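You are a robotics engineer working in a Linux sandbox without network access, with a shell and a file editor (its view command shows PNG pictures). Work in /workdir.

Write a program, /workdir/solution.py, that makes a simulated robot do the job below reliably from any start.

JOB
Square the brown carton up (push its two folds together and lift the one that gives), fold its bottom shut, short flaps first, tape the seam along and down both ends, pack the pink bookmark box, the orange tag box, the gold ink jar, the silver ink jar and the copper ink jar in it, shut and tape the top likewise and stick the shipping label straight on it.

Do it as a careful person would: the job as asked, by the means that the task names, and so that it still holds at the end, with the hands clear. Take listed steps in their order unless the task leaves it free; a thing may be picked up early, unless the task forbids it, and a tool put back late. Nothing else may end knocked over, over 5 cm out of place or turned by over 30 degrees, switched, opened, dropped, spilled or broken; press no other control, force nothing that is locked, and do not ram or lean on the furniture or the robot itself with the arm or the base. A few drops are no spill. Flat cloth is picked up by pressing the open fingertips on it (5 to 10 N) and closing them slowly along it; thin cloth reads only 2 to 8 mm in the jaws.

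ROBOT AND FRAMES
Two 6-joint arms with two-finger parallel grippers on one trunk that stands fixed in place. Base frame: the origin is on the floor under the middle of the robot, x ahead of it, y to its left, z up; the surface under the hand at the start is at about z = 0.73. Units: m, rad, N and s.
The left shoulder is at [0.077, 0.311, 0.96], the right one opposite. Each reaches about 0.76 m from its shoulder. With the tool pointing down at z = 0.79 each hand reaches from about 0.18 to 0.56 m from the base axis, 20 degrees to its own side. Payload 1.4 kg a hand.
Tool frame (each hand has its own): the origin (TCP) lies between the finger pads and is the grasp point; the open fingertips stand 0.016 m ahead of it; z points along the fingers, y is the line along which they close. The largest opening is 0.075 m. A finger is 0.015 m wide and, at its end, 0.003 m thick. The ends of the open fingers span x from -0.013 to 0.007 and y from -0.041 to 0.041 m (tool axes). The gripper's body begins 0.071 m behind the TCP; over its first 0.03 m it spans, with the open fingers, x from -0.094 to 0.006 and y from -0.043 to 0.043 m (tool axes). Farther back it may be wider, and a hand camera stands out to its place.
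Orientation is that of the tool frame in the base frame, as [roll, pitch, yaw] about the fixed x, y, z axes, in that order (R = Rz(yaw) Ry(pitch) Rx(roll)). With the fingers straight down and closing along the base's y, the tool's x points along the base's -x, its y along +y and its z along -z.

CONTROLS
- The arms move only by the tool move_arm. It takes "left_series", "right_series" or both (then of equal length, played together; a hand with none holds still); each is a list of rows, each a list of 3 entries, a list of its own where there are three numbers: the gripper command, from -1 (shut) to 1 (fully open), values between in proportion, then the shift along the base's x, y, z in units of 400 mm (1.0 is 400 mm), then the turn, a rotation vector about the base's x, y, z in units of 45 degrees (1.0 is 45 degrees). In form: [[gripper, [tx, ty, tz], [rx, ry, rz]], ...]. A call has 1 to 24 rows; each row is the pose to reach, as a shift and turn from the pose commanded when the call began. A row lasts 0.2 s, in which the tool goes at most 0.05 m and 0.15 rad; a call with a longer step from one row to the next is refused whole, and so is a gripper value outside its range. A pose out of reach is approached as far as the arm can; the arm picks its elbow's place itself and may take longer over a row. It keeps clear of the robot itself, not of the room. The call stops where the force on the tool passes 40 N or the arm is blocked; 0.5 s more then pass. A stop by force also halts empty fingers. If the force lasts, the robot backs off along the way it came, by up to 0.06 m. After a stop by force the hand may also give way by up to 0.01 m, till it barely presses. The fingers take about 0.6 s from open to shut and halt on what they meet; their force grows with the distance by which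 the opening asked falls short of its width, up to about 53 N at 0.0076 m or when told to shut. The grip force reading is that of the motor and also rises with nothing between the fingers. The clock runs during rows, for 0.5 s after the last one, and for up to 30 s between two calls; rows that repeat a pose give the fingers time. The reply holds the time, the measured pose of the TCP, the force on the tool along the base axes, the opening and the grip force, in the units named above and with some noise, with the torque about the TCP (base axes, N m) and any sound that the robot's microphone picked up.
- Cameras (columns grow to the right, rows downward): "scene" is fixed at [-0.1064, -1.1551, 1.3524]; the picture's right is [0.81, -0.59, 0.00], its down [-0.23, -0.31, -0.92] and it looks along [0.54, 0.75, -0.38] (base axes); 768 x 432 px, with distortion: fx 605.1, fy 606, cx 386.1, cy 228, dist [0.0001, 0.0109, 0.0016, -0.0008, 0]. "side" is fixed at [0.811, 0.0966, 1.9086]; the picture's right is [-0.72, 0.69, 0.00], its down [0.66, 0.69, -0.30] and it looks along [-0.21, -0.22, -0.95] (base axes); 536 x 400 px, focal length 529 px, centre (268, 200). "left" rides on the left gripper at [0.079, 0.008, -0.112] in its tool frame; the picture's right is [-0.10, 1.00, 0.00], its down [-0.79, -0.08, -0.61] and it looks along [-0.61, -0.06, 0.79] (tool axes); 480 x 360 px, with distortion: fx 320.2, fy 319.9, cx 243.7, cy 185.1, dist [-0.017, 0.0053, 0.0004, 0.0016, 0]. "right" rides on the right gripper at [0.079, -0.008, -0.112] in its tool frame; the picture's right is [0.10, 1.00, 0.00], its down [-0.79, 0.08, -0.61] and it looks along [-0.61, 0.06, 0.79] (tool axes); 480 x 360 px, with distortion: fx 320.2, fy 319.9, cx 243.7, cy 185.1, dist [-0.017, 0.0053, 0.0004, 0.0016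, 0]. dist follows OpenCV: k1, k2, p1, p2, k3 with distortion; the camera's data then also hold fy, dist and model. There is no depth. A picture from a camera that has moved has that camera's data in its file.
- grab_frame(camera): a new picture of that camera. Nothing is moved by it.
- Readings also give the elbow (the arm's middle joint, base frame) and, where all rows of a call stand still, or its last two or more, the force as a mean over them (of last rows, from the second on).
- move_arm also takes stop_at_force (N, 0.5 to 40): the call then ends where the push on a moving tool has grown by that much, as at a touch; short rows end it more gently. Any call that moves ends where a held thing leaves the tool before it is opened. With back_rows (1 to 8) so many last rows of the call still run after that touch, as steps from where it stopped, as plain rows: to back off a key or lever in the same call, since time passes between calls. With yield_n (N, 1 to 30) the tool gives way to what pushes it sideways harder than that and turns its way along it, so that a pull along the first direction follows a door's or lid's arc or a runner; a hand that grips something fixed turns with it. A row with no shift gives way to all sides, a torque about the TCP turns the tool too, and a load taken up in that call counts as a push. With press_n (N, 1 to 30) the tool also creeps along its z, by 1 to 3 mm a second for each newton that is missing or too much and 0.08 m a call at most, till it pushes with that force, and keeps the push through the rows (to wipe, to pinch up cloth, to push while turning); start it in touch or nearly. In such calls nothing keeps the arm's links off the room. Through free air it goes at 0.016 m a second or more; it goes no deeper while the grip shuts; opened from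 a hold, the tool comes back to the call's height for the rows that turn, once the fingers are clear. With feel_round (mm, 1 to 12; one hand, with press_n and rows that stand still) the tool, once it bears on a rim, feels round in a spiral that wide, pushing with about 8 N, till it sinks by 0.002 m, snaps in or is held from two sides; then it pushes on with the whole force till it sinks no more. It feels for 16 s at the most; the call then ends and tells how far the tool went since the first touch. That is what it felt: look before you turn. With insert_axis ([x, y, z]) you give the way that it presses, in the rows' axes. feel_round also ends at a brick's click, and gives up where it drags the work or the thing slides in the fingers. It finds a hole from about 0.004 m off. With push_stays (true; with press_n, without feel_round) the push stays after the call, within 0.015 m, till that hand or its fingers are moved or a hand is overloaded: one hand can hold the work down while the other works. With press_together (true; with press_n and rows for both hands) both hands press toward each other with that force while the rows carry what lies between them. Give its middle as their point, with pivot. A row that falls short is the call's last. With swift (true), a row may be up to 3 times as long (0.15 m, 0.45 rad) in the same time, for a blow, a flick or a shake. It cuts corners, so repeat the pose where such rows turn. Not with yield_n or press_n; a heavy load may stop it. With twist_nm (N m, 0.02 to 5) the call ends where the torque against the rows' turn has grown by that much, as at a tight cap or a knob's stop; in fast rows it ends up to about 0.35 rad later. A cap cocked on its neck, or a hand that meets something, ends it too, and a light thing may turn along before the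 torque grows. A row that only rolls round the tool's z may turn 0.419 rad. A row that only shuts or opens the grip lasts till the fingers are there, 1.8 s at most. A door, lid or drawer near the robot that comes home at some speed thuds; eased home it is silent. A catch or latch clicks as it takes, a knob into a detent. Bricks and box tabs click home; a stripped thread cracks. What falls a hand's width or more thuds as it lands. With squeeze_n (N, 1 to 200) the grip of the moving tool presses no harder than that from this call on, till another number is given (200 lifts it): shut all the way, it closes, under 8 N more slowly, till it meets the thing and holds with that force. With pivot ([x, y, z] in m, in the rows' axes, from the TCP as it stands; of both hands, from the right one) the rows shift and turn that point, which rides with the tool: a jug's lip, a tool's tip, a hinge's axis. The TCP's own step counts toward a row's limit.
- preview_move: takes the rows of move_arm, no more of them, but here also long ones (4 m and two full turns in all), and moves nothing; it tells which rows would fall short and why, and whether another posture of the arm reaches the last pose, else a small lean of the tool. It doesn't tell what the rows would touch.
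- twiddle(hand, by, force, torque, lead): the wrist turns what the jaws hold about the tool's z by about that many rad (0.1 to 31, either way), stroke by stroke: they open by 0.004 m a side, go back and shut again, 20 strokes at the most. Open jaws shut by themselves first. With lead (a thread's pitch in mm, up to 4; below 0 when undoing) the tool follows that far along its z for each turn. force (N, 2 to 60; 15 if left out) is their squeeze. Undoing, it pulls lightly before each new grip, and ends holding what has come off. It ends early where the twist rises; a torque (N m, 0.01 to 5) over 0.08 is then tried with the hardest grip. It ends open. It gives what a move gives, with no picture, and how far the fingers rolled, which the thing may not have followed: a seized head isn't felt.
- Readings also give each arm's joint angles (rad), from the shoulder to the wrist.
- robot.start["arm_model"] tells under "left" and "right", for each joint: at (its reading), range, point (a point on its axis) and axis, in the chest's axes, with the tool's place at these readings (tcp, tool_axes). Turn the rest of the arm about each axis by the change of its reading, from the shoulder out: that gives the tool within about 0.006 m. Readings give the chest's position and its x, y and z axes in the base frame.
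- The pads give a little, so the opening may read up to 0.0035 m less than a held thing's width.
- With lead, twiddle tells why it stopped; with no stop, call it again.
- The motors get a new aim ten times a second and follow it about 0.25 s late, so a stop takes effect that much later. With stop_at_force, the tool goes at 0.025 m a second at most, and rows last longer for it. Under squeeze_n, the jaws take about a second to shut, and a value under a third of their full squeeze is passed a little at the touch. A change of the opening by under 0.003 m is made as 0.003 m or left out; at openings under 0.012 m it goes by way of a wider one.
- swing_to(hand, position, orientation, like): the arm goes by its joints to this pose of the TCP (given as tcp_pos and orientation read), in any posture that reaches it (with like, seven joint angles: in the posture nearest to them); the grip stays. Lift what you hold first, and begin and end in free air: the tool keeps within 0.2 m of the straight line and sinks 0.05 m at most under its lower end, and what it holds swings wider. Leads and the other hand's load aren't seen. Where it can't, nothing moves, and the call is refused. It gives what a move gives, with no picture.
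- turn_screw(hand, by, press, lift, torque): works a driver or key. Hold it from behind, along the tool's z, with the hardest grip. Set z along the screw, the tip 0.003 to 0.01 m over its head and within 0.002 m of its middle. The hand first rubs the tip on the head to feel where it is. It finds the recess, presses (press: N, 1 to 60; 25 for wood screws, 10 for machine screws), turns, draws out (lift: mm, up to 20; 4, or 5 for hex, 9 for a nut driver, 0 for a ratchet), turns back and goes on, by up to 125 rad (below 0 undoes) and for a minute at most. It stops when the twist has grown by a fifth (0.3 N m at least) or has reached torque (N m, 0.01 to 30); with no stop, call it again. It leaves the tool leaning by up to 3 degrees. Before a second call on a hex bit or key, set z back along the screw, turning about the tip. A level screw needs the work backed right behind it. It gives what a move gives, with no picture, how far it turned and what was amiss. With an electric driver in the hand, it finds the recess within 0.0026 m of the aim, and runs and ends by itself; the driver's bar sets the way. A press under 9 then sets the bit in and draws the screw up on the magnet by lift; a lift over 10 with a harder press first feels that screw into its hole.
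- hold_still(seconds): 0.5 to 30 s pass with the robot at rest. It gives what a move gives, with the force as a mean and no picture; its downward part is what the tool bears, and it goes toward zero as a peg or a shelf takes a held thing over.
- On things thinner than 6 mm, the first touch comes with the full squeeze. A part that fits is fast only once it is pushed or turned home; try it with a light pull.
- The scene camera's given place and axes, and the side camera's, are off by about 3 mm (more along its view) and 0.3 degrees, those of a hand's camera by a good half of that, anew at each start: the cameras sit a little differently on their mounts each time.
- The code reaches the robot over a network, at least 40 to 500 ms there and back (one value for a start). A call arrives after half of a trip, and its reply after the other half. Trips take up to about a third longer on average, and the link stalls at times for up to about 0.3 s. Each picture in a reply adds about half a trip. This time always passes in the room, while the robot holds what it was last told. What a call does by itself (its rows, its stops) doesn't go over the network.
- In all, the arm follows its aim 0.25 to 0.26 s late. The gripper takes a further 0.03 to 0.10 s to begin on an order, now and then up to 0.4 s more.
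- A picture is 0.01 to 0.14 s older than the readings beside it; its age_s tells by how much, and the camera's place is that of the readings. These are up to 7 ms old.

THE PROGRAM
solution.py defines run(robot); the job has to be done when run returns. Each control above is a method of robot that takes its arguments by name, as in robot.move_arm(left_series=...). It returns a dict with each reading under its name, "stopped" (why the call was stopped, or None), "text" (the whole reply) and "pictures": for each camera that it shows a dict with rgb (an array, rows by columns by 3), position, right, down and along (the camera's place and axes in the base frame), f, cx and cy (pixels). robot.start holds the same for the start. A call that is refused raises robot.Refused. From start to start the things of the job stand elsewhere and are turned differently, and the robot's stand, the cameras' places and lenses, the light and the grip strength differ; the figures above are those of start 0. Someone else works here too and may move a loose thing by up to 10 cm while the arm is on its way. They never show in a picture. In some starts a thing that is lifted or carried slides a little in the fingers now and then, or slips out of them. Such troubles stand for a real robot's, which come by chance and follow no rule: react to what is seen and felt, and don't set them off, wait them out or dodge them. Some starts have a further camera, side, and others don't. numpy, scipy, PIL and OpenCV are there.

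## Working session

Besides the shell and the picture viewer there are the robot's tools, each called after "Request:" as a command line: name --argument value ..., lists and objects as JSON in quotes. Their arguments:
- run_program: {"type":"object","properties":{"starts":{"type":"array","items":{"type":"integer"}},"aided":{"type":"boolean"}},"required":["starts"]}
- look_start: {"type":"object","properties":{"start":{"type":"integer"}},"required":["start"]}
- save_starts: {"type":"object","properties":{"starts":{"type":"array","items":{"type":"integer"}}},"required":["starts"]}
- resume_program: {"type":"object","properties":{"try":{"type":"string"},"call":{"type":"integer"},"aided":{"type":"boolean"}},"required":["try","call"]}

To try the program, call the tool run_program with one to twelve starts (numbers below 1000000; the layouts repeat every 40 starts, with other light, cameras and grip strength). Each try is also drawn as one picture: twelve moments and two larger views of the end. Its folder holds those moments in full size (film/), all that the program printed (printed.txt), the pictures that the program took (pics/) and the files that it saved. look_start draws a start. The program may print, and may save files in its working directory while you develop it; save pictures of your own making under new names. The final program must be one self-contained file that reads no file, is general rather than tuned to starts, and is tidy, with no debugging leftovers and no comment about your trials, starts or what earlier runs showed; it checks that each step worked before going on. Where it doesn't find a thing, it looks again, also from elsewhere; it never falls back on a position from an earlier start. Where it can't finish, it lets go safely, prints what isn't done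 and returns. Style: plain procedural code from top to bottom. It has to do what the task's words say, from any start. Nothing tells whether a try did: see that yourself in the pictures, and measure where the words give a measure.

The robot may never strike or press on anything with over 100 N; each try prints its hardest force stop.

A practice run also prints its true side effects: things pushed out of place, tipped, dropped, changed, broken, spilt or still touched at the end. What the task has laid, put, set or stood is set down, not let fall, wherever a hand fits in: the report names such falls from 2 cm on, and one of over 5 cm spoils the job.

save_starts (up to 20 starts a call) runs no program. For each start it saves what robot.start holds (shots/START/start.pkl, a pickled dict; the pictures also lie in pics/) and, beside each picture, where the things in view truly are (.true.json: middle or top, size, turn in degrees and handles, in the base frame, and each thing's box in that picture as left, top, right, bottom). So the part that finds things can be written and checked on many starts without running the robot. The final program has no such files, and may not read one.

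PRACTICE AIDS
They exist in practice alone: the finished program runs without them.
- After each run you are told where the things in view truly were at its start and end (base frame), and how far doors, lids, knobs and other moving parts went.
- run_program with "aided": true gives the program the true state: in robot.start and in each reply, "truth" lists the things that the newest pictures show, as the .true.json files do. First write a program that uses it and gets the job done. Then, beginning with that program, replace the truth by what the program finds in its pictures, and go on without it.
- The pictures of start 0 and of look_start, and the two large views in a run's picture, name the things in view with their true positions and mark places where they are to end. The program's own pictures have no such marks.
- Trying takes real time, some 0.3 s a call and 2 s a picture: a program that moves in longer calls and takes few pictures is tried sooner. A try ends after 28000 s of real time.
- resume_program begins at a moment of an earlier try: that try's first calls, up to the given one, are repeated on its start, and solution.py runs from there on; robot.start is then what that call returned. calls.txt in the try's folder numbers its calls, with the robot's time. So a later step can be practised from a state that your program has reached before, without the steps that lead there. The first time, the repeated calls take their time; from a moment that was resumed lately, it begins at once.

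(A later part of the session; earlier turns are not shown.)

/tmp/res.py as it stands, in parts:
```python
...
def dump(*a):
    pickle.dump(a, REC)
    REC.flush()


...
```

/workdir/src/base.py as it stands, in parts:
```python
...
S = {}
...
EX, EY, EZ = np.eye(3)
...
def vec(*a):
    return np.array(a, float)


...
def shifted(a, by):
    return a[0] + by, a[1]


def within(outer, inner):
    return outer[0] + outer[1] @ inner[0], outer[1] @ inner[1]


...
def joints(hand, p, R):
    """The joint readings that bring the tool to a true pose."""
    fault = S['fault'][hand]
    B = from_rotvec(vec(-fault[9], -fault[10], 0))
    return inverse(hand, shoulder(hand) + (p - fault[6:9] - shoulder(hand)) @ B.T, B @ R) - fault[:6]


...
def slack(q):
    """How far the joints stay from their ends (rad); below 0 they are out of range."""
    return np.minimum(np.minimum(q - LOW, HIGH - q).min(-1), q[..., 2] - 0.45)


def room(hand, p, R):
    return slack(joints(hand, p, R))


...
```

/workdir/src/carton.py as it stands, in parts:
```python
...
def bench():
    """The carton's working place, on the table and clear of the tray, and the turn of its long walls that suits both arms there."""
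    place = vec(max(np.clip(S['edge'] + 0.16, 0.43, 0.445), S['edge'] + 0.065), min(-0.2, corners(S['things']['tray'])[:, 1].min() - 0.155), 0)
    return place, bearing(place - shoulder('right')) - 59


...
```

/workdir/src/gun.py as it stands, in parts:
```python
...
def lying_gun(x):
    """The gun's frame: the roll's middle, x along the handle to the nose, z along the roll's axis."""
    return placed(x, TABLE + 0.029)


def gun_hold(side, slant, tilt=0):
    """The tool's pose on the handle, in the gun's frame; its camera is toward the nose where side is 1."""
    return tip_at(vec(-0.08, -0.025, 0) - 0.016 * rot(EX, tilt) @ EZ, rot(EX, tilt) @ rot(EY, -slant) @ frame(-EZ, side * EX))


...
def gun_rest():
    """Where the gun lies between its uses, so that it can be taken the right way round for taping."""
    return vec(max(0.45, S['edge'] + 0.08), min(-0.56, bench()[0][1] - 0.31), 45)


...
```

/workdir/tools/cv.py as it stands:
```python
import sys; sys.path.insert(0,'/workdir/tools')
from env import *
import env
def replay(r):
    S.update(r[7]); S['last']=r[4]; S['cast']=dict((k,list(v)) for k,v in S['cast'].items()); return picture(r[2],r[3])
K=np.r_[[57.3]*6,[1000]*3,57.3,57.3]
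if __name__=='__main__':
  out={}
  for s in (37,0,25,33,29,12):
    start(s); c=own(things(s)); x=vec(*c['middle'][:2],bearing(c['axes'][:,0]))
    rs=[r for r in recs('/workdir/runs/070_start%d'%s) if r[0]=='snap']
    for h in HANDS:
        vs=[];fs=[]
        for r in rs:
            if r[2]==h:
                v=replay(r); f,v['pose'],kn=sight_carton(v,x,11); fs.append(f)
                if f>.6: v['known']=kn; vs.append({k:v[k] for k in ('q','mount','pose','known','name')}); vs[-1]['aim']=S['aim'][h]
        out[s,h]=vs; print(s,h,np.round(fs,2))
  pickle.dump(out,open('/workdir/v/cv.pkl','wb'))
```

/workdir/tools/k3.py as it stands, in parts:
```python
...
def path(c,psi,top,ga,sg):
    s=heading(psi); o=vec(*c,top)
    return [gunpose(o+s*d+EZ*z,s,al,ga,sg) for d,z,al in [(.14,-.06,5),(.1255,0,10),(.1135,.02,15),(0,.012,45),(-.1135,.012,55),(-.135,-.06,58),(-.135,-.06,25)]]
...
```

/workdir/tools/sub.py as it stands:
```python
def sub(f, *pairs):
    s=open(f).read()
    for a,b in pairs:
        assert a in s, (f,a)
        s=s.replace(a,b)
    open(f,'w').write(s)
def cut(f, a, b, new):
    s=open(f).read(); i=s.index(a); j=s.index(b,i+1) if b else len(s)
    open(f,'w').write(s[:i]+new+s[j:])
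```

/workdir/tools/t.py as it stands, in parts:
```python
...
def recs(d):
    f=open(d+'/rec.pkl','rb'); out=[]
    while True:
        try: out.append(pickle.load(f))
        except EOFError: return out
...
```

```bash
cd /workdir; cat src/carton.py src/dbg.py exp/common.py src/main.py src/turn.py
```

```text
# ---------------------------------------------------------------- the carton's model

LONG, WIDE, TALL, CARD, FLAP = 0.22, 0.15, 0.101, 0.0035, 0.0763


def carton(middle, axes, opened, flaps):
    """Axes: along the long walls, across them, bottom to top. Flaps: four at the bottom, four at the top, in degrees inward."""
    return {'middle': np.asarray(middle, float), 'axes': axes, 'opened': float(opened), 'flaps': np.asarray(flaps, float)}


def folds(c):
    """The middles of the four folds; wall k runs from fold k to the next, and walls 0 and 2 are the long ones."""
    u, v, _ = c['axes'].T
    half = WIDE / 2 * (np.sin(np.radians(c['opened'])) * v - np.cos(np.radians(c['opened'])) * u)
    return c['middle'] + np.array([-LONG / 2 * u - half, LONG / 2 * u - half, LONG / 2 * u + half, -LONG / 2 * u + half])


def hinge(c, k):
    """Middle of the hinge of flap k, with the directions along it, out of the wall and out of the carton's end."""
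    a, b = folds(c)[[k % 4, (k + 1) % 4]]
    along, end = unit(b - a), c['axes'][:, 2] * (1 if k > 3 else -1)
    out = cross(along, c['axes'][:, 2])
    return (a + b) / 2 + out * CARD / 2 + end * (0.047 if k % 2 else 0.051), along, out, end


def flap_frame(c, k, angle=None):
    """The hinge of flap k, the direction from it to the flap's edge and the flap's outer normal."""
    at, _, out, end = hinge(c, k)
    a = np.radians(c['flaps'][k] if angle is None else angle)
    return at, np.cos(a) * end - np.sin(a) * out, np.cos(a) * out + np.sin(a) * end


def plates(c):
    """The four walls and the eight flaps as boxes."""
    walls, flaps = [], []
    for k in range(8):
        at, along, out, end = hinge(c, k)
        _, reach, normal = flap_frame(c, k)
        half = (WIDE if k % 2 else LONG) / 2
        flaps.append(box(at + reach * FLAP / 2, np.stack([along, reach, normal], 1), [half - 0.003, FLAP / 2, CARD / 2]))
        if k < 4:
            walls.append(box(at - end * ((at - c['middle']) @ end), np.stack([along, end, out], 1), [half, TALL / 2, CARD / 2]))
    return walls + flaps


def moved(c, turn=np.eye(3), about=None, by=0):
    about = c['middle'] if about is None else about
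    return dict(c, middle=about + turn @ (c['middle'] - about) + by, axes=turn @ c['axes'])


def reopened(c, opened):
    """The lying carton opened to another angle, the wall on the table staying where it is."""
    s = dict(c, opened=float(opened))
    return moved(s, by=folds(c)[0] - folds(s)[0])


def corners(boxes):
    signs = np.array([[x, y, z] for x in (-1, 1) for y in (-1, 1) for z in (-1, 1)])
    return np.vstack([middle + (signs * half) @ axes.T for middle, axes, half in boxes])


def on_table(c):
    return moved(c, by=(TABLE - corners(plates(c))[:, 2].min()) * EZ)


def bench():
    """The carton's working place, on the table and clear of the tray, and the turn of its long walls that suits both arms there."""
    place = vec(max(np.clip(S['edge'] + 0.16, 0.43, 0.445), S['edge'] + 0.065), min(-0.2, corners(S['things']['tray'])[:, 1].min() - 0.155), 0)
    return place, bearing(place - shoulder('right')) - 59


def note_carton(c):
    S['carton'], S['things']['carton'] = c, plates(c)
import pickle
REC = open('rec.pkl', 'wb')
LOG = open('log.txt', 'w')
np.set_printoptions(precision=4, suppress=True, linewidth=200, legacy='1.25')


def log(*a):
    print(*a, file=LOG, flush=True)


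def slim(r):
    return {k: v for k, v in r.items() if k != 'pictures'}


def dump(*a):
    pickle.dump(a, REC)
    REC.flush()


def mine():
    return {k: v for k, v in S.items() if k not in ('robot', 'last', 'axes', 'n', 'cache', 'seen', 'fresh')}


def trace(r, plan):
    S['n'] = S.get('n', 0) + 1
    S['fresh'] = {}
    dump('move', S['n'], slim(r), mine(), list(plan))
    for h in plan:
        g, G = goal(h)
        log('  #%d %s' % (S['n'], h[0]), (tip(h) * 1000).round(0), 'e', ((tip(h) - g - G @ S['point'][h]) * 1000).round(0), 'F', np.round(r[h + '_wrist_force']), 'w%.1f/%.0f' % (1000 * r[h + '_gripper_width'], r[h + '_finger_force']), (r['stopped'] or '')[:70])
    for line in r['text'].split('\n'):
        if not line.startswith(('t:', 'stop', 'left_', 'right_', 'chest', 'left joints', 'right joints')) and line:
            log('     !', line)


def truth():
    t = S['last'].get('truth') or []
    t = t['things'] if isinstance(t, dict) else t
    return {x['name']: x for x in t}


def wait(t):
    S['n'] = S.get('n', 0) + 1
    S['last'] = S['robot'].hold_still(seconds=t)


def mark(name):
    wait(0.5)
    dump('move', S['n'], slim(S['last']), mine(), [])
    log('MARK', name, S['n'])


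def resume(robot, run, n):
    begin(robot)
    f = open('/workdir/runs/%s/rec.pkl' % run, 'rb')
    while True:
        try:
            r = pickle.load(f)
        except EOFError:
            break
        if r[0] == 'move' and r[1] <= n:
            S.update(r[3])
    S['n'] = n
    log('resumed', run, n, robot.start.get('t'))



def grab(name):
    S['n'] = S.get('n', 0) + 1
    r = S['robot'].grab_frame(camera=name)
    S['last'] = {**S['last'], **slim(r)}
    S.setdefault('seen', {}).update(truth()); S.setdefault('fresh', {}).update(truth())
    dump('snap', S['n'], name, r['pictures'][name], slim(S['last']), r.get('truth'), {h: np.copy(S['fault'][h]) for h in HANDS}, mine())
    return r['pictures'][name]


SIDES = ('front', 'left', 'back', 'right')
NAMES = {'pink': 'pink bookmark box', 'orange': 'orange tag box', 'gold': 'gold ink jar', 'silver': 'silver ink jar', 'copper': 'copper ink jar'}

def yawed(deg):
    return rot(EZ, deg)

def truth_carton(t):
    """the carton in its own labelling, from the truth"""
    c = S.get('own') or carton([0, 0, 0], np.eye(3), 2, np.zeros(8))
    c = carton([0, 0, 0], np.eye(3), c['opened'], c['flaps'].copy())
    for n, s, o in (('back', -1, 180), ('left', 1, 0), ('right', 1, 0)):
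        if 'brown carton %s wall' % n in t: c['opened'] = o + s * t['brown carton %s wall' % n]['now']
    names = ['brown carton %s wall' % s for s in SIDES] + ['brown carton %s %s flap' % (s, e) for e in ('bottom', 'top') for s in SIDES]
    names[0] = 'brown carton'
    for k in range(8):
        if names[4 + k] in t: c['flaps'][k] = t[names[4 + k]]['now']
    P, Q = [], []
    for i, (n, b) in enumerate(zip(names, plates(c))):
        if n in t:
            P.append(b[0]); Q.append(t[n]['centre'])
            if i > 3: P.append(hinge(c, i - 4)[0]); Q.append(t[n]['pivot'])
    if len(P) < 4: return None
    P, Q = np.array(P), np.array(Q)
    R = Rotation.align_vectors(Q - Q.mean(0), P - P.mean(0))[0].as_matrix()
    c.update(axes=R, middle=Q.mean(0) - R @ P.mean(0))
    S['own'] = c
    return c

def true_x(name, t=None):
    t = S.get('seen', {}) if t is None else t
    if name == 'flat':
        c = truth_carton(t)
        return None if c is None else vec(*c['middle'][:2], bearing(c['axes'][:, 0]))
    full = {'gun': 'red tape gun', 'label': 'shipping label', **NAMES}.get(name)
    if full in t:
        x = t[full]; p = vec(*x['centre'])
        if name == 'gun': p = p + yawed(x['yaw']) @ vec(.039, .005, 0)
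        return vec(p[0], p[1], x['yaw'] + (90 if name == 'label' else 0))

def error(name, x):
    t = true_x(name)
    return '' if t is None else 'ERR %.0f %.0f %.0f' % (*(1000 * (x - t)[:2]), 0 if name in JARS else wrap(x[2] - t[2], 360 if name in ('gun', 'flat') else 180))

def judge(c, found, i, views):
    t = truth_carton(S.get('fresh', {}))
    text = ''
    if t is not None:
        flip = np.diag(c['axes'].T @ t['axes']).round()
        text = 'ERR %s rot %s open %.0f flaps %s' % ((1000 * (c['middle'] - t['middle'])).round(0), np.degrees(rotvec(c['axes'] @ t['axes'].T)).round(0), c['opened'] - t['opened'], t['flaps'].round(0))
    log('  see #%d' % S.get('n', 0), i, [v['name'][:2] for v in views], 'found %.2f' % found, (1000 * c['middle']).round(0), 'yaw %.0f open %.0f' % (bearing(c['axes'][:, 0]), c['opened']), c['flaps'].round(0), text)
    return c


# ---------------------------------------------------------------- the job

def let_go():
    """Puts back what the hands hold, frees them from the carton and parks them."""
    for hand in HANDS[::-1]:
        S['point'][hand] = TIP
        name, at = S['taken'].get(hand, (None, None))
        if name is None or width(hand) < 0.01:
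            let_off(hand)
            name = None
            grip(hand, min(width(hand) + 0.015, 0.075) if width(hand) > 0.001 else 0, squeeze_n=200)
        try:
            if 'carton' in S and np.linalg.norm((tip(hand) - S['carton']['middle'])[:2]) < 0.2:
                if not name:
                    withdraw(hand, 0.015 * EZ - 0.05 * goal(hand)[1][:, 2])
                withdraw(hand, max(corners(plates(S['carton']))[:, 2].max() + 0.03 - tip(hand)[2], 0.01) * EZ)
            else:
                withdraw(hand, 0.03 * EZ)
        except Trouble:
            push(**{hand: 0 * EZ})
        if name:
            travel(hand, shifted(at, 0.04 * EZ))
            go(hand, at, step=0.008)
            grip(hand, min(width(hand) + 0.02, 0.075))
            let_off(hand)
            note(name, S['at'][name])
            withdraw(hand, 0.05 * EZ)
    for hand in HANDS:
        park(hand)


def put_gun_back():
    shift_gun(S['home'])
    for hand in HANDS:
        park(hand)


STEPS = ([('finding the things', survey, ()), ('squaring the carton up', square_up, ()), ('standing it on its top', stand, (0,)),
          ('shutting and taping the bottom', seal, (0,)), ('turning the carton over', stand, (1,))]
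         + [('packing the ' + TITLES[name], pack, (name,)) for name in SIZES]
         + [('shutting and taping the top', seal, (1,)), ('taking the label', take_label, ()), ('laying the label on', lay_label, ()),
            ('rubbing the label on', rub_label, ()), ('putting the tape gun back', put_gun_back, ())])


def attempt(what, step, arguments):
    """Tries a step several times, letting go after each failure. Tells whether it was done."""
    for S['attempt'] in range(TRIES):
        try:
            log('STEP', what, S.get('n'), S['last'].get('t'))
            step(*arguments)
            mark(what)
            return True
        except (Trouble, S['robot'].Refused) as trouble:
            print('While %s: %s.' % (what, trouble))
            log('TROUBLE', S.get('n'), trouble)
        for _ in range(3):
            try:
                let_go()
                break
            except (Trouble, S['robot'].Refused) as trouble:
                print('While letting go: %s.' % trouble)
        if S['taken']:
            break
    return False


def work(steps):
    for i, step in enumerate(steps):
        if not attempt(*step):
            print('Not done: %s.' % '; '.join(what for what, _, _ in steps[i:]))
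            return
    print('The carton is packed, taped and labelled.')


# ---------------------------------------------------------------- turning the carton over

def lay_down():
    """Clasps the standing carton between the two hands' fingertips and lifts it, so that it swings onto its far wall."""
    c, (place, yaw) = S['carton'], bench()
    place, yaw, along = place - 0.03 * EY, yaw - 9, seam(c, 0)[1]
    spot = c['axes'].T @ (0.042 * cross(along, EZ) - 0.022 * EZ)
    turn = wrap(yaw - bearing(along), 180)
    start, end = c['middle'] + c['axes'] @ spot, place + rot(EZ, turn) @ rot(along, -90) @ c['axes'] @ spot
    states = []
    for tipped, share, lift in ((0, 0, 0), (25, 0, 0), (50, 0, 0.006), (105, 0.5, 0.03), (105, 1, 0.03), (90, 1, 0)):
        s = on_table(moved(c, rot(EZ, turn * share) @ rot(along, -tipped)))
        states.append((moved(s, by=(start + (end - start) * share - s['middle'] - s['axes'] @ spot) * vec(1, 1, 0) + lift * EZ), rot(EZ, turn * share) @ along))
    ways, sides = {}, {'left': 1, 'right': -1}
    for hand, side in sides.items():
        S['grip'][hand] = -1
        stages = [touches(s['middle'] + s['axes'] @ spot - side * (LONG / 2 + CARD) * line, side * line, boxes=obstacles('carton'), soft=plates(s), force=6 * line)
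                  for s, line in states]
        for i in (0, -1):
            stages[i]['off'] = -0.03 * side * states[i][1]
        ways[hand], cost = plan(hand, stages)
        log('clasp', hand, 'cost %.1f' % cost)
        must(ways[hand], 'the %s hand cannot clasp the carton' % hand)

    def at(i, gap=0.0, force=0):
        return {h: [shifted(ways[h][i], -gap * side * states[i][1]) + (force * side * states[i][1],)] for h, side in sides.items()}

    for hand, way in at(0, 0.025).items():
        travel(hand, way[0][:2])
    settle(*HANDS, tries=1)
    must(see_carton() < 0.012, 'the carton was moved')
    S['maybe'] = [states[i][0] for i in (0, 3, 5)]
    move(**at(0, 0.002), step=0.01, rest=0)
    for i in range(len(states)):
        move(**at(i, 0, 9), step=0.01, turn=0.08, rest=8 if i == 2 else 1)
    move(**at(-1))
    move(**at(-1, 0.03), step=0.015)
    note_carton(states[-1][0])


def swinging(c, axis, angle, place, yaw):
    """States of a carton that is lifted, tipped about a level axis, turned by yaw and set down at a place."""
    def state(share, lift):
        s = on_table(moved(c, rot(EZ, yaw * share ** 1.5) @ rot(axis, angle * min(1, 1.15 * share))))
        return moved(s, by=(place - c['middle']) * vec(1, 1, 0) * share + lift * EZ)

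    count = int(max(abs(angle), abs(yaw)) / 20) + 2
    return [c] + [state(i / count, 0.018) for i in range(count + 1)] + [state(1, 0)]


def flap_holds(hand, states, flaps):
    """The easiest way to take the carton through its states by one of these flaps: cost and tool poses, the first and last off the flap."""
    best, c, boxes = (np.inf, None), states[0], obstacles('carton')
    for k in flaps:
        at, reach, normal = flap_frame(c, k)
        spots = [at + reach * (FLAP - 0.018) + hinge(c, k)[1] * side for side in (-0.025, 0, 0.025)]
        p, R = [np.concatenate(part) for part in zip(*[pinches(spot, normal, 0)['poses'] for spot in spots])]
        off = p + 0.05 * reach - 0.02 * R[..., 2]
        cost = sum(pose_costs(hand, at, R, boxes + plates(c), None, 0.035) for at in (p, off)) + 100 * (R[..., 2] @ reach > -0.3)
        p, off, R, cost = p[cost < 20], off[cost < 20], R[cost < 20], cost[cost < 20]
        way = [(s['middle'] + (at - c['middle']) @ c['axes'] @ s['axes'].T, s['axes'] @ c['axes'].T @ R)
               for s, at in [(c, off)] + [(s, p) for s in states] + [(states[-1], off)]]
        if len(cost):
            cost = cost + np.max([pose_costs(hand, p, R, boxes) for p, R in way], 0)
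            i = cost.argmin()
            best = min(best, (cost[i], [(p[i], R[i]) for p, R in way]), key=lambda b: b[0])
    return best


def take_round(choices, flaps):
    """Takes the carton by a flap through the easiest of several (extra cost, list of states)."""
    (cost, way), extra, states = min(((flap_holds('right', states, flaps), extra, states) for extra, states in choices), key=lambda b: b[0][0] + b[1])
    log('round', 'cost %.1f' % cost, [i for i, s in enumerate(choices) if s[1] is states])
    must(cost < 60, 'no flap of the carton is within reach')
    open_to('right', 0.035)
    travel('right', way[0])
    settle('right', tries=1)
    go('right', way[1], step=0.008)
    must(grip('right', 0, rows=4, squeeze_n=15) > 0.001, 'the fingers missed the flap')
    S['maybe'] = states[::3]
    must(go('right', *way[2:-2], step=0.02, turn=0.1) and width('right') > 0.001, 'the carton slipped from the fingers')
    go('right', shifted(way[-2], -0.003 * EZ), step=0.006)
    grip('right', 0.035, squeeze_n=200)
    go('right', way[-1], step=0.02)
    note_carton(states[-1])


def stand(end, leeway=1.0):
    """Brings the carton to stand at its working place with this end up."""
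    (place, yaw), flaps = bench(), range(4 * end, 4 * end + 4)
    for k in range(7):
        view_carton()
        c = S['carton']
        out, turn = hinge(c, 4 * end)[3], wrap(yaw - bearing(c['axes'][:, 0]), 180)
        if out[2] < -0.5:
            lay_down()
        elif out[2] < 0.5 and c['opened'] < 76:
            square_up()
        elif out[2] < 0.5:
            choices = [(0, swinging(c, cross(out, EZ), 90, place, spin)) for spin in range(-150, -80, 10)]
            take_round(choices + [(12 + 8 * k, swinging(c, EX, 0, place - 0.03 * EY, wrap(yaw - 100 - bearing(out))))], flaps)
        elif max(abs(turn) / 5, np.linalg.norm((c['middle'] - place)[:2]) / 0.015) < leeway + 0.15 * max(k - 2, 0):
            return
        elif S['packed'] or c['flaps'][flaps].max() > 25:
            slide(vec(*place[:2], bearing(c['axes'][:, 0]) + turn), [(0, (LONG / 2 + CARD) * EX, 0), (3, (WIDE / 2 + CARD) * EY, 0)], c['middle'][2] + 0.015, 6.5)
        else:
            take_round([(0, swinging(c, EX, 0, place, turn))], flaps)
    raise Trouble('the carton does not come to stand where it should')
```

```bash
cd /workdir; grep -v "^  #\|travel\|aim " runs/109_start269/log.txt | sed -n '/STEP shutting and taping the bottom/,$p' | sed 's/\[[-0-9. ]\{24,\}\]//g' | cut -c1-190 | head -70
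```

```text
STEP shutting and taping the bottom 135 291.8
shift gun cost 5.0 ((-1, 22, -10), 0)
  fit gun [ 0.4797 -0.6791  7.2639] found 0.76 doubt 2.1 [('right', 459)] ERR -5 -3 -1
  fit gun [ 0.4521 -0.5843 44.6252] found 0.74 doubt 1.9 [('right', 416)] ERR -7 -4 -0
  see #152 0 ['sc', 'le'] found 0.76 [ 425. -273.  857.] yaw -56 open 77  ERR [-10.   1.   1.] rot [ 0.  0. -1.] open 1 flaps 
tuck 3 cost 4.1 
  see #167 0 ['sc'] found 0.79 [ 425. -276.  857.] yaw -55 open 88  ERR [-11.  -4.   1.] rot [-0. -0.  0.] open 0 flaps 
crease 3 cost 0.3 [0. 0. 0. 0. 0. 0. 0.]
  see #181 0 ['sc', 'le'] found 0.85 [ 427. -267.  857.] yaw -56 open 88  ERR [-9. -1.  1.] rot [-0. -0. -0.] open 1 flaps 
MARK creased 183
tuck 1 cost 5.2 
  see #197 0 ['sc'] found 0.78 [ 413. -265.  857.] yaw -56 open 90  ERR [-12.  -5.   1.] rot [ 0. -0. -1.] open 1 flaps 
tuck 0 cost 0.0 
  see #218 0 ['sc'] found 0.81 [ 407. -267.  857.] yaw -55 open 90  ERR [-13.  -6.   1.] rot [-0. -0. -2.] open 3 flaps 
bear right cost 0.2
  see #225 0 ['sc'] found 0.78 [ 408. -268.  857.] yaw -54 open 90  ERR [-13.  -6.   1.] rot [ 0.  0. -1.] open 2 flaps 
MARK first 226
tuck 2 cost 0.0 
  see #248 0 ['sc'] found 0.79 [ 411. -266.  857.] yaw -54 open 90  ERR [-12.  -5.   1.] rot [ 0. -0. -1.] open 1 flaps 
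   press 0.048 [ -1.   1. -14.]
   press 0.03 [  1.  -8. -11.]
   press 0.018 [  1. -13.  -1.]
   press 0.008 [  2. -12.   7.]
   press 0 [-4.  2. -2.]
   press 0 [-5.  2. -6.]
  see #260 0 ['sc', 'ri'] found 0.79 [ 419. -261.  857.] yaw -56 open 90  ERR [-9. -1.  1.] rot [-0. -0. -1.] open 1 flaps 
MARK shut 261
TROUBLE 261 a pose is out of the right arm's reach
STEP shutting and taping the bottom 269 513.3
  see #272 0 ['sc', 'le'] found 0.70 [ 413. -253.  857.] yaw -58 open 90  ERR [-9. -0.  1.] rot [ 0. -0. -0.] open 1 flaps 
  see #276 0 ['sc', 'le'] found 0.72 [ 413. -253.  857.] yaw -57 open 90  ERR [-9.  0.  1.] rot [ 0. -0. -0.] open 1 flaps 
slide cost 4.7 [ 0.4135 -0.2527  0.8573] -57 -> [ 0.43   -0.2727  0.8573] -55  [-0.1135 -0.     -0.    ] 0
  see #282 0 ['sc', 'le'] found 0.68 [ 414. -253.  857.] yaw -58 open 90  ERR [-9.  0.  1.] rot [ 0. -0. -1.] open 1 flaps 
   span 3
   span 3
   span 3
   span 3
  see #297 0 ['sc', 'le'] found 0.59 [ 432. -267.  857.] yaw -53 open 90  ERR [-5.  5.  1.] rot [ 0.  0. -0.] open 0 flaps 
  see #298 1 ['sc', 'le', 'si'] found 0.71 [ 430. -270.  857.] yaw -53 open 90  ERR [-7.  2.  1.] rot [0. 0. 0.] open 0 flaps 
   press 0.048 [ -1.   1. -13.]
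   press 0.03 [-1. -3. -8.]
   press 0.018 [ 2. -2. -2.]
   press 0.008 [ 3.  0. -1.]
   press 0 [ 1.  5. -2.]
   press 0 [-1.  7. -3.]
  see #310 0 ['sc', 'ri'] found 0.73 [ 427. -274.  857.] yaw -54 open 90  ERR [-9. -1.  1.] rot [ 0.  0. -0.] open -0 flaps 
MARK shut 311
TROUBLE 311 a pose is out of the right arm's reach
STEP shutting and taping the bottom 319 604.4
  see #322 0 ['sc', 'le'] found 0.77 [ 411. -255.  857.] yaw -59 open 89  ERR [-8.  1.  1.] rot [ 0. -0. -1.] open 1 flaps 
  see #326 0 ['sc', 'le'] found 0.81 [ 411. -256.  857.] yaw -59 open 89  ERR [-9.  1.  1.] rot [ 0. -0. -1.] open 1 flaps 
slide cost 4.5 [ 0.4108 -0.2556  0.8573] -59 -> [ 0.43   -0.2727  0.8573] -55  [-0.1135 -0.     -0.    ] 0
  see #332 0 ['sc', 'le'] found 0.75 [ 411. -256.  857.] yaw -59 open 89  ERR [-8.  1.  1.] rot [ 0. -0. -1.] open 1 flaps 
   span 3
   span 3
   span 3
   span 2
  see #347 0 ['sc', 'le'] found 0.74 [ 430. -272.  857.] yaw -54 open 89  ERR [-7.  1.  1.] rot [ 0. -0.  0.] open -1 flaps 
   press 0.048 [  2.   4. -16.]
   press 0.03 [ 2. -3. -7.]
   press 0.018 [ 2. -2. -4.]
   press 0.008 [ 2.  1. -2.]
   press 0 [-0.  3. -3.]
   press 0 [-1.  3. -4.]
  see #359 0 ['sc', 'ri'] found 0.73 [ 427. -276.  857.] yaw -54 open 89  ERR [-10.  -1.   1.] rot [0. 0. 0.] open -1 flaps 
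MARK shut 360
TROUBLE 360 a pose is out of the right arm's reach
STEP shutting and taping the bottom 368 691.4
  see #371 0 ['sc', 'le'] found 0.79 [ 415. -256.  857.] yaw -57 open 89  ERR [-8.  1.  1.] rot [ 0. -0. -1.] open 0 flaps 
  see #375 0 ['sc', 'le'] found 0.81 [ 415. -256.  857.] yaw -57 open 89  ERR [-9.  1.  1.] rot [ 0. -0. -1.] open 0 flaps 
```

```bash
cd /workdir; cat sees.sh mv.sh lg.sh; sed -n 1,60p tools/tr.py; sed -n 1,60p tools/rd.py
```

```text
#!/bin/bash
# compact log: sees.sh RUN from n
W=400 ./lg.sh $1 "${2:-STEP squar}" "${4:-STEP|see |slide|TROUBLE|tuck|crease|round|long fl|tape |heard|!|relay|pack|label|bear}" ${3:-50} | sed -E "s/ \[[-0-9 ]*\] ERR/ ERR/; s/rot \[[-0-9]+ [-0-9]+ ([-0-9]+)\]/r\1/; s/(cost [0-9.]+) \[[0-9 ]*\]/\1/; s/'//g; s/found //; s/-0([] ])/0\1/g" | cut -c1-150
#!/bin/bash
# mv.sh run from-regex skip n
cd /workdir; d=$(ls -d runs/$1* | tail -1); sed -n "/$2/,\$p" $d/log.txt | sed -E 's/\. /  /g; s/\.\]/]/g; s/ +/ /g; s/\[ /[/g' | cut -c1-${W:-150} | tail -n +${3:-1} | head -${4:-40}
#!/bin/bash
# lg.sh run [from regex] [grep -E pattern] [n]
cd /workdir; d=$(ls -d runs/$1* | tail -1); sed -n "/${2:-.}/,\$p" $d/log.txt | grep -E "${3:-^[^ ]|^  [^# ]|!|stopped|blocked}" | grep -vE '^travel [a-z]+ 0|^aim|^sight|^MARK' | sed -E 's/\. /  /g; s/\.\]/]/g; s/ +/ /g; s/\[ /[/g' | cut -c1-${W:-190} | head -${4:-60}
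"""tr.py RUN first last: the true carton at each call, in the believed carton's axes"""
from cv import *
run,a,b=sys.argv[1],int(sys.argv[2]),int(sys.argv[3])
np.set_printoptions(precision=2,suppress=True,linewidth=200,legacy='1.25')
for r in recs('/workdir/runs/'+run):
    if r[0]=='move' and a<=r[1]<=b:
        S.update(r[3]); S['last']=r[2]; c=S['carton']; al=seam(c,0)[1]; A=np.stack([al,cross(EZ,al),EZ],1); t=truth_carton(truth())
        if t is None: print(r[1],None); continue
        print(r[1],' '.join(('mid %s rot %s open %.0f flaps %s'%((1000*(t['middle']-c['middle'])@A).round(0).astype(int),(np.degrees(rotvec(t['axes']@c['axes'].T))@A).round(0).astype(int),t['opened'],t['flaps'].round(0).astype(int))).split()), ' rx',(pose('right')[1][:,0]@A).round(1),'lx',(pose('left')[1][:,0]@A).round(1))
"""rd.py RUN first last: both hands' readings, in the carton's axes"""
from cv import *
run,a,b=sys.argv[1],int(sys.argv[2]),int(sys.argv[3])
np.set_printoptions(precision=2,suppress=True,linewidth=200,legacy='1.25')
for r in recs('/workdir/runs/'+run):
    if r[0]=='move' and a<=r[1]<=b:
        S.update(r[3]); S['last']=r[2]; c=S['carton']; al=seam(c,0)[1]; A=np.stack([al,cross(EZ,al),EZ],1); o=c['middle']*vec(1,1,0); t=''
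        for h in HANDS:
            p,R=pose(h); g,G=goal(h)
            t+=' | %s%s %s e %s %2.0f° F %s w%.0f z %s'%(h[0],'*' if h in r[4] else ' ',(1000*(tip(h)-o)@A).round(0).astype(int),(1000*(tip(h)-g-G@S['point'][h])@A).round(0).astype(int),np.degrees(np.linalg.norm(rotvec(R@G.T))),(r[2][h+'_wrist_force']@A).round(0).astype(int),1000*width(h),(R[:,2]@A).round(1))
        print(r[1],' '.join(t.split()).replace('[ ','['))
```

```bash
cd /workdir/tools; cat cv.py | head -60; cat > gr.py <<'E'
"""gr.py RUN n: the room of the gun's hold"""
from cv import *
np.set_printoptions(precision=2,suppress=True,linewidth=200,legacy='1.25')
for a in sys.argv[1:]:
    run,n=a.split(':')
    for r in recs('/workdir/runs/'+run):
        if r[0]=='move' and r[1]==int(n):
            S.update(r[3]); S['last']=r[2]
    print(run,'fault',np.degrees(S['fault']['right'][:6]),S['fault']['right'][6:], 'gun',S['at']['gun'],'edge',S['edge'])
    at=within(lying_gun(S['at']['gun']),gun_hold(1,22))
    for z in (0,0.055):
        q=joints('right',*shifted(at,z*EZ)); print(q,slack(q))
E
python3 gr.py 109_start269:261
```

```text
import sys; sys.path.insert(0,'/workdir/tools')
from env import *
import env
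def replay(r):
    S.update(r[7]); S['last']=r[4]; S['cast']=dict((k,list(v)) for k,v in S['cast'].items()); return picture(r[2],r[3])
K=np.r_[[57.3]*6,[1000]*3,57.3,57.3]
if __name__=='__main__':
  out={}
  for s in (37,0,25,33,29,12):
    start(s); c=own(things(s)); x=vec(*c['middle'][:2],bearing(c['axes'][:,0]))
    rs=[r for r in recs('/workdir/runs/070_start%d'%s) if r[0]=='snap']
    for h in HANDS:
        vs=[];fs=[]
        for r in rs:
            if r[2]==h:
                v=replay(r); f,v['pose'],kn=sight_carton(v,x,11); fs.append(f)
                if f>.6: v['known']=kn; vs.append({k:v[k] for k in ('q','mount','pose','known','name')}); vs[-1]['aim']=S['aim'][h]
        out[s,h]=vs; print(s,h,np.round(fs,2))
  pickle.dump(out,open('/workdir/v/cv.pkl','wb'))
109_start269 fault [-0.85 -1.03  0.47 -4.04  1.99  0.57] [-0.02 -0.    0.   -0.    0.01] gun [ 0.45 -0.58 44.63] edge 0.23606552110798892
[-0.96  1.45  0.48  1.36  0.35  1.37] 0.033569040368758796
[-0.96  1.44  0.28  1.57  0.35  1.37] -0.16540010619330447
```

```bash
cd /workdir/tools; cat > gr2.py <<'E'
from cv import *
import glob,os
np.set_printoptions(precision=2,suppress=True,linewidth=200,legacy='1.25')
out=[]
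for d in sorted(glob.glob('/workdir/runs/10[39]_start*')+glob.glob('/workdir/runs/098_start*')):
    for r in recs(d):
        if r[0]=='move' and 'edge' in r[3] and 'home' in r[3] and 'tray' in r[3]['things'] and r[1]>40:
            S.update(r[3]); S['last']=r[2]; break
    else: continue
    x=gun_rest(); at=within(lying_gun(x),gun_hold(1,22))
    out.append((os.path.basename(d),mine_:={k:S[k] for k in ('edge','fault','things','home','at')}))
    print(os.path.basename(d),'edge %.2f'%S['edge'],'bench',bench()[0][:2],'rest',x,'home',S['home'],[joints('right',*shifted(at,z*EZ))[2:4] for z in (0,0.055)])
pickle.dump(out,open('/workdir/v/rests.pkl','wb'))
E
python3 gr2.py
```

```text
098_start200 edge 0.29 bench [ 0.45 -0.2 ] rest [ 0.45 -0.56 45.  ] home [ 0.53 -0.58 17.68] [array([0.89, 1.12]), array([0.85, 1.26])]
098_start201 edge 0.30 bench [ 0.45 -0.2 ] rest [ 0.45 -0.56 45.  ] home [ 0.55 -0.58  2.63] [array([1.12, 0.9 ]), array([1.08, 1.04])]
098_start202 edge 0.29 bench [ 0.45 -0.2 ] rest [ 0.45 -0.56 45.  ] home [ 0.53 -0.51 15.7 ] [array([0.96, 1.05]), array([0.91, 1.19])]
098_start204 edge 0.24 bench [ 0.43 -0.2 ] rest [ 0.45 -0.56 45.  ] home [ 0.51 -0.54 10.57] [array([1.03, 1.02]), array([0.98, 1.16])]
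098_start205 edge 0.29 bench [ 0.45 -0.2 ] rest [ 0.45 -0.56 45.  ] home [ 0.56 -0.53 -0.22] [array([0.94, 1.09]), array([0.89, 1.23])]
098_start206 edge 0.24 bench [ 0.43 -0.2 ] rest [ 0.45 -0.56 45.  ] home [ 0.52 -0.6  -1.23] [array([0.91, 1.14]), array([0.86, 1.28])]
098_start207 edge 0.24 bench [ 0.43 -0.2 ] rest [ 0.45 -0.56 45.  ] home [ 0.52 -0.54  9.9 ] [array([0.99, 1.07]), array([0.95, 1.21])]
098_start209 edge 0.29 bench [ 0.45 -0.2 ] rest [ 0.45 -0.56 45.  ] home [ 0.55 -0.52 14.75] [array([1.04, 1.  ]), array([0.99, 1.14])]
098_start211 edge 0.19 bench [ 0.43 -0.22] rest [ 0.45 -0.56 45.  ] home [ 0.47 -0.61  9.74] [array([0.91, 1.1 ]), array([0.87, 1.24])]
098_start212 edge 0.34 bench [ 0.45 -0.2 ] rest [ 0.45 -0.56 45.  ] home [ 0.6  -0.42 -1.33] [array([1.01, 1.04]), array([0.96, 1.18])]
098_start213 edge 0.24 bench [ 0.43 -0.2 ] rest [ 0.45 -0.56 45.  ] home [ 0.52 -0.61 23.39] [array([0.77, 1.26]), array([0.72, 1.4 ])]
098_start214 edge 0.29 bench [ 0.45 -0.2 ] rest [ 0.45 -0.56 45.  ] home [ 0.56 -0.42  9.48] [array([0.9 , 1.15]), array([0.86, 1.29])]
103_start255 edge 0.20 bench [ 0.43 -0.2 ] rest [ 0.45 -0.56 45.  ] home [ 0.47 -0.56  0.08] [array([1.03, 1.02]), array([0.99, 1.16])]
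103_start256 edge 0.34 bench [ 0.45 -0.2 ] rest [ 0.45 -0.56 45.  ] home [ 0.61 -0.49 21.99] [array([0.96, 1.1 ]), array([0.91, 1.24])]
103_start257 edge 0.19 bench [ 0.43 -0.25] rest [ 0.45 -0.56 45.  ] home [ 0.45 -0.62 24.39] [array([1.09, 0.97]), array([1.05, 1.11])]
103_start258 edge 0.24 bench [ 0.43 -0.22] rest [ 0.45 -0.56 45.  ] home [ 0.52 -0.58 -0.37] [array([0.94, 1.13]), array([0.89, 1.26])]
103_start259 edge 0.28 bench [ 0.44 -0.2 ] rest [ 0.45 -0.56 45.  ] home [ 0.56 -0.49 10.43] [array([0.95, 1.07]), array([0.9 , 1.21])]
103_start260 edge 0.24 bench [ 0.43 -0.2 ] rest [ 0.45 -0.56 45.  ] home [ 0.51 -0.47  8.73] [array([0.96, 1.1 ]), array([0.91, 1.23])]
103_start261 edge 0.29 bench [ 0.45 -0.2 ] rest [ 0.45 -0.56 45.  ] home [ 0.58 -0.56  3.71] [array([1.02, 0.99]), array([0.97, 1.13])]
103_start262 edge 0.24 bench [ 0.43 -0.2 ] rest [ 0.45 -0.56 45.  ] home [ 0.52 -0.49 10.15] [array([1.  , 1.03]), array([0.96, 1.17])]
103_start264 edge 0.35 bench [ 0.45 -0.2 ] rest [ 0.45 -0.56 45.  ] home [ 0.58 -0.57  9.  ] [array([1.  , 1.05]), array([0.96, 1.18])]
103_start265 edge 0.29 bench [ 0.45 -0.2 ] rest [ 0.45 -0.56 45.  ] home [ 0.56 -0.47 23.9 ] [array([0.9 , 1.12]), array([0.85, 1.26])]
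103_start267 edge 0.29 bench [ 0.45 -0.2 ] rest [ 0.45 -0.56 45.  ] home [ 0.56 -0.55  5.51] [array([1.07, 0.96]), array([1.03, 1.09])]
103_start268 edge 0.19 bench [ 0.43 -0.25] rest [ 0.45 -0.56 45.  ] home [ 0.48 -0.66 -2.13] [array([1.08, 0.96]), array([1.03, 1.1 ])]
109_start269 edge 0.24 bench [ 0.43 -0.27] rest [ 0.45 -0.58 45.  ] home [ 0.48 -0.68  7.4 ] [array([0.52, 1.35]), array([0.37, 1.53])]
109_start270 edge 0.29 bench [ 0.45 -0.2 ] rest [ 0.45 -0.56 45.  ] home [ 0.53 -0.52  0.05] [array([1.03, 0.98]), array([0.98, 1.12])]
109_start271 edge 0.39 bench [ 0.45 -0.2 ] rest [ 0.47 -0.56 45.  ] home [ 0.65 -0.56 -2.3 ] [array([0.78, 1.15]), array([0.71, 1.29])]
109_start272 edge 0.19 bench [ 0.43 -0.21] rest [ 0.45 -0.56 45.  ] home [ 0.43 -0.63 15.6 ] [array([0.95, 1.15]), array([0.9 , 1.29])]
109_start273 edge 0.24 bench [ 0.43 -0.2 ] rest [ 0.45 -0.56 45.  ] home [ 0.51 -0.47 -2.28] [array([1.05, 0.96]), array([1. , 1.1])]
109_start274 edge 0.19 bench [ 0.43 -0.25] rest [ 0.45 -0.56 45.  ] home [  0.45  -0.68 356.86] [array([0.92, 1.13]), array([0.87, 1.26])]
109_start275 edge 0.29 bench [ 0.45 -0.2 ] rest [ 0.45 -0.56 45.  ] home [ 0.56 -0.56  9.68] [array([0.92, 1.13]), array([0.87, 1.27])]
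109_start276 edge 0.34 bench [ 0.45 -0.2 ] rest [ 0.45 -0.56 45.  ] home [ 0.62 -0.54  9.41] [array([0.9 , 1.12]), array([0.85, 1.26])]
109_start277 edge 0.29 bench [ 0.45 -0.2 ] rest [ 0.45 -0.56 45.  ] home [ 0.57 -0.54 10.58] [array([1.05, 0.99]), array([1.01, 1.12])]
109_start278 edge 0.34 bench [ 0.45 -0.2 ] rest [ 0.45 -0.56 45.  ] home [ 0.62 -0.53  9.95] [array([1.  , 1.03]), array([0.95, 1.17])]
109_start279 edge 0.29 bench [ 0.45 -0.2 ] rest [ 0.45 -0.56 45.  ] home [ 0.57 -0.54  9.89] [array([0.99, 1.04]), array([0.94, 1.17])]
109_start283 edge 0.19 bench [ 0.43 -0.2 ] rest [ 0.45 -0.56 45.  ] home [ 0.43 -0.57 13.3 ] [array([0.99, 1.03]), array([0.94, 1.17])]
```

```bash
cd /workdir; cat > /tmp/e.py <<'E'
exec(open('tools/sub.py').read())
sub('src/gun.py',("""    return vec(max(0.45, S['edge'] + 0.08), min(-0.56, bench()[0][1] - 0.31), 45)
""","""    places = [vec(max(0.45 - nearer, S['edge'] + 0.08), min(-0.56 + nearer, bench()[0][1] - 0.31), 45) for nearer in np.arange(0, 0.07, 0.01)]
    return max(places, key=lambda x: min(room('right', *shifted(within(lying_gun(x), gun_hold(1, 22)), 0.055 * EZ)), 0.2))
"""))
E
python3 /tmp/e.py; grep -v "^  #\|travel\|aim " runs/109_start270/log.txt | sed -n '/STEP shutting and taping the bottom/,$p' | cut -c1-220 | sed -E 's/\. /  /g; s/\.\]/]/g; s/ +/ /g; s/\[ /[/g' | head -48
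```

```text
STEP shutting and taping the bottom 152 341.6
shift gun cost 0.0 ((-1, 22, 0), 0)
 fit gun [0.5273 -0.5264 0.2556] found 0.54 doubt 2.1 [('right', 438)] ERR -1 -2 -1
 fit gun [0.4503 -0.5647 44.4848] found 0.51 doubt 2.1 [('right', 391)] ERR 0 -2 -1
 see #169 0 ['sc', 'le'] found 0.72 [442 -204 857] yaw -45 open 76 [-2 0 -1 -1 1 2 1 0] ERR [-0 0 1] rot [-0 0 -0] open -0 flaps [0 0 -1 -0 1 0 -0 -0]
tuck 3 cost 8.5 [0 0 0 0 0 0 2 9 1 1 0 1 1 0]
 see #184 0 ['sc'] found 0.73 [445 -204 857] yaw -44 open 89 [-1 -0 -1 61 1 1 2 1] ERR [-1 -3 1] rot [-0 -0 0] open -0 flaps [0 0 -0 61 1 0 1 -0]
crease 3 cost 0.1 [0 0 0 0 0 0 0]
 see #198 0 ['sc', 'le'] found 0.72 [446 -197 857] yaw -47 open 88 [-3 -1 -0 88 1 2 4 1] ERR [-1 -1 1] rot [-0 -0 -0] open 1 flaps [0 0 -0 108 1 0 1 -0]
MARK creased 200
tuck 1 cost 2.3 [2 0 0 0 0 0 0 1 0 0 0 0 0 2]
 see #213 0 ['sc'] found 0.75 [436 -201 857] yaw -46 open 90 [-1 98 0 88 -0 5 7 0] ERR [-2 -9 1] rot [0 -0 -2] open 2 flaps [0 96 -0 94 1 0 0 -0]
tuck 0 cost 0.0 [0 0 0 0 0 0 0 0 0 0 0 0 0]
 see #229 0 ['sc'] found 0.82 [432 -205 857] yaw -41 open 90 [86 90 -1 90 -2 4 7 1] ERR [-2 -8 1] rot [0 0 -1] open 2 flaps [83 90 -1 94 2 0 0 -0]
bear right cost 0.3
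 see #236 0 ['sc'] found 0.73 [430 -205 857] yaw -41 open 90 [90 90 -1 90 -3 4 7 1] ERR [-2 -8 1] rot [-0 0 -2] open 2 flaps [90 90 -1 94 2 0 0 -0]
MARK first 237
tuck 2 cost 0.0 [0 0 0 0 0 0 0 0 0 0 0 0 0]
 see #258 0 ['sc'] found 0.71 [435 -192 857] yaw -45 open 90 [90 90 40 90 -4 3 3 0] ERR [-1 -3 1] rot [-0 0 -1] open 2 flaps [90 90 27 94 3 0 0 -0]
 press 0.048 [1 0 10]
 press 0.03 [2 -9 9]
 press 0.018 [3 -9 8]
 press 0.008 [3 -6 14]
TROUBLE 269 the left hand cannot press there
STEP shutting and taping the bottom 277 572.8
 see #280 0 ['sc', 'le'] found 0.78 [434 -168 857] yaw -50 open 90 [56 60 36 96 2 -0 -0 0] ERR [1 4 1] rot [-0 -0 -0] open 0 flaps [52 87 34 94 3 0 0 -0]
 see #284 0 ['sc', 'le'] found 0.78 [433 -169 857] yaw -50 open 90 [54 59 37 96 2 0 1 0] ERR [0 3 1] rot [-0 -0 -0] open 0 flaps [52 87 34 94 3 0 0 -0]
slide cost 4.5 [0.4332 -0.169 0.8573] -50 -> [0.445 -0.2 0.8573] -44 [0.445 -0.2 -44.4397] [-0.1135 -0 -0 ] 0
 see #290 0 ['sc', 'le'] found 0.75 [434 -169 857] yaw -50 open 90 [54 60 34 96 2 -1 -1 -1] ERR [1 3 1] rot [-0 0 0] open 0 flaps [52 87 34 94 3 0 0 -0]
 span 2
 span 3
 span 3
 span 3
 see #303 0 ['sc', 'le'] found 0.84 [448 -191 857] yaw -46 open 90 [55 66 35 96 2 -0 -1 0] ERR [2 5 1] rot [0 0 0] open -1 flaps [52 86 33 94 1 0 1 -0]
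tuck 0 cost 3.7 [4 1 0 0 0 0 0 0 0 1 3 1 0]
TROUBLE 308 the fingers missed the flap
STEP shutting and taping the bottom 316 661.2
 see #319 0 ['sc', 'le'] found 0.76 [444 -177 857] yaw -46 open 91 [55 57 36 100 1 0 -0 -1] ERR [1 3 1] rot [-0 -0 0] open -0 flaps [53 86 33 94 1 0 1 -0]
 see #323 0 ['sc', 'le'] found 0.76 [444 -177 857] yaw -46 open 91 [55 57 36 100 2 1 0 0] ERR [1 3 1] rot [-0 -0 -0] open -0 flaps [53 86 33 94 1 0 1 -0]
slide cost 4.5 [0.4443 -0.1769 0.8573] -46 -> [0.445 -0.2 0.8573] -44 [0.445 -0.2 -44.4397] [-0.1135 -0 -0 ] 0
 see #329 0 ['sc', 'le'] found 0.72 [444 -178 857] yaw -46 open 91 [55 58 34 100 3 -0 -0 -2] ERR [1 2 1] rot [-0 0 1] open -0 flaps [53 86 33 94 1 0 1 -0]
 span 2
 span 3
 span 3
 span 3
 see #343 0 ['sc', 'le'] found 0.83 [447 -191 857] yaw -46 open 91 [54 57 34 100 2 -0 -0 1] ERR [1 5 1] rot [0 0 -0] open 0 flaps [52 86 33 94 1 0 0 -0]
tuck 0 cost 6.6 [4 0 0 0 0 0 0 0 0 1 7 1 0]
TROUBLE 348 the fingers missed the flap
```

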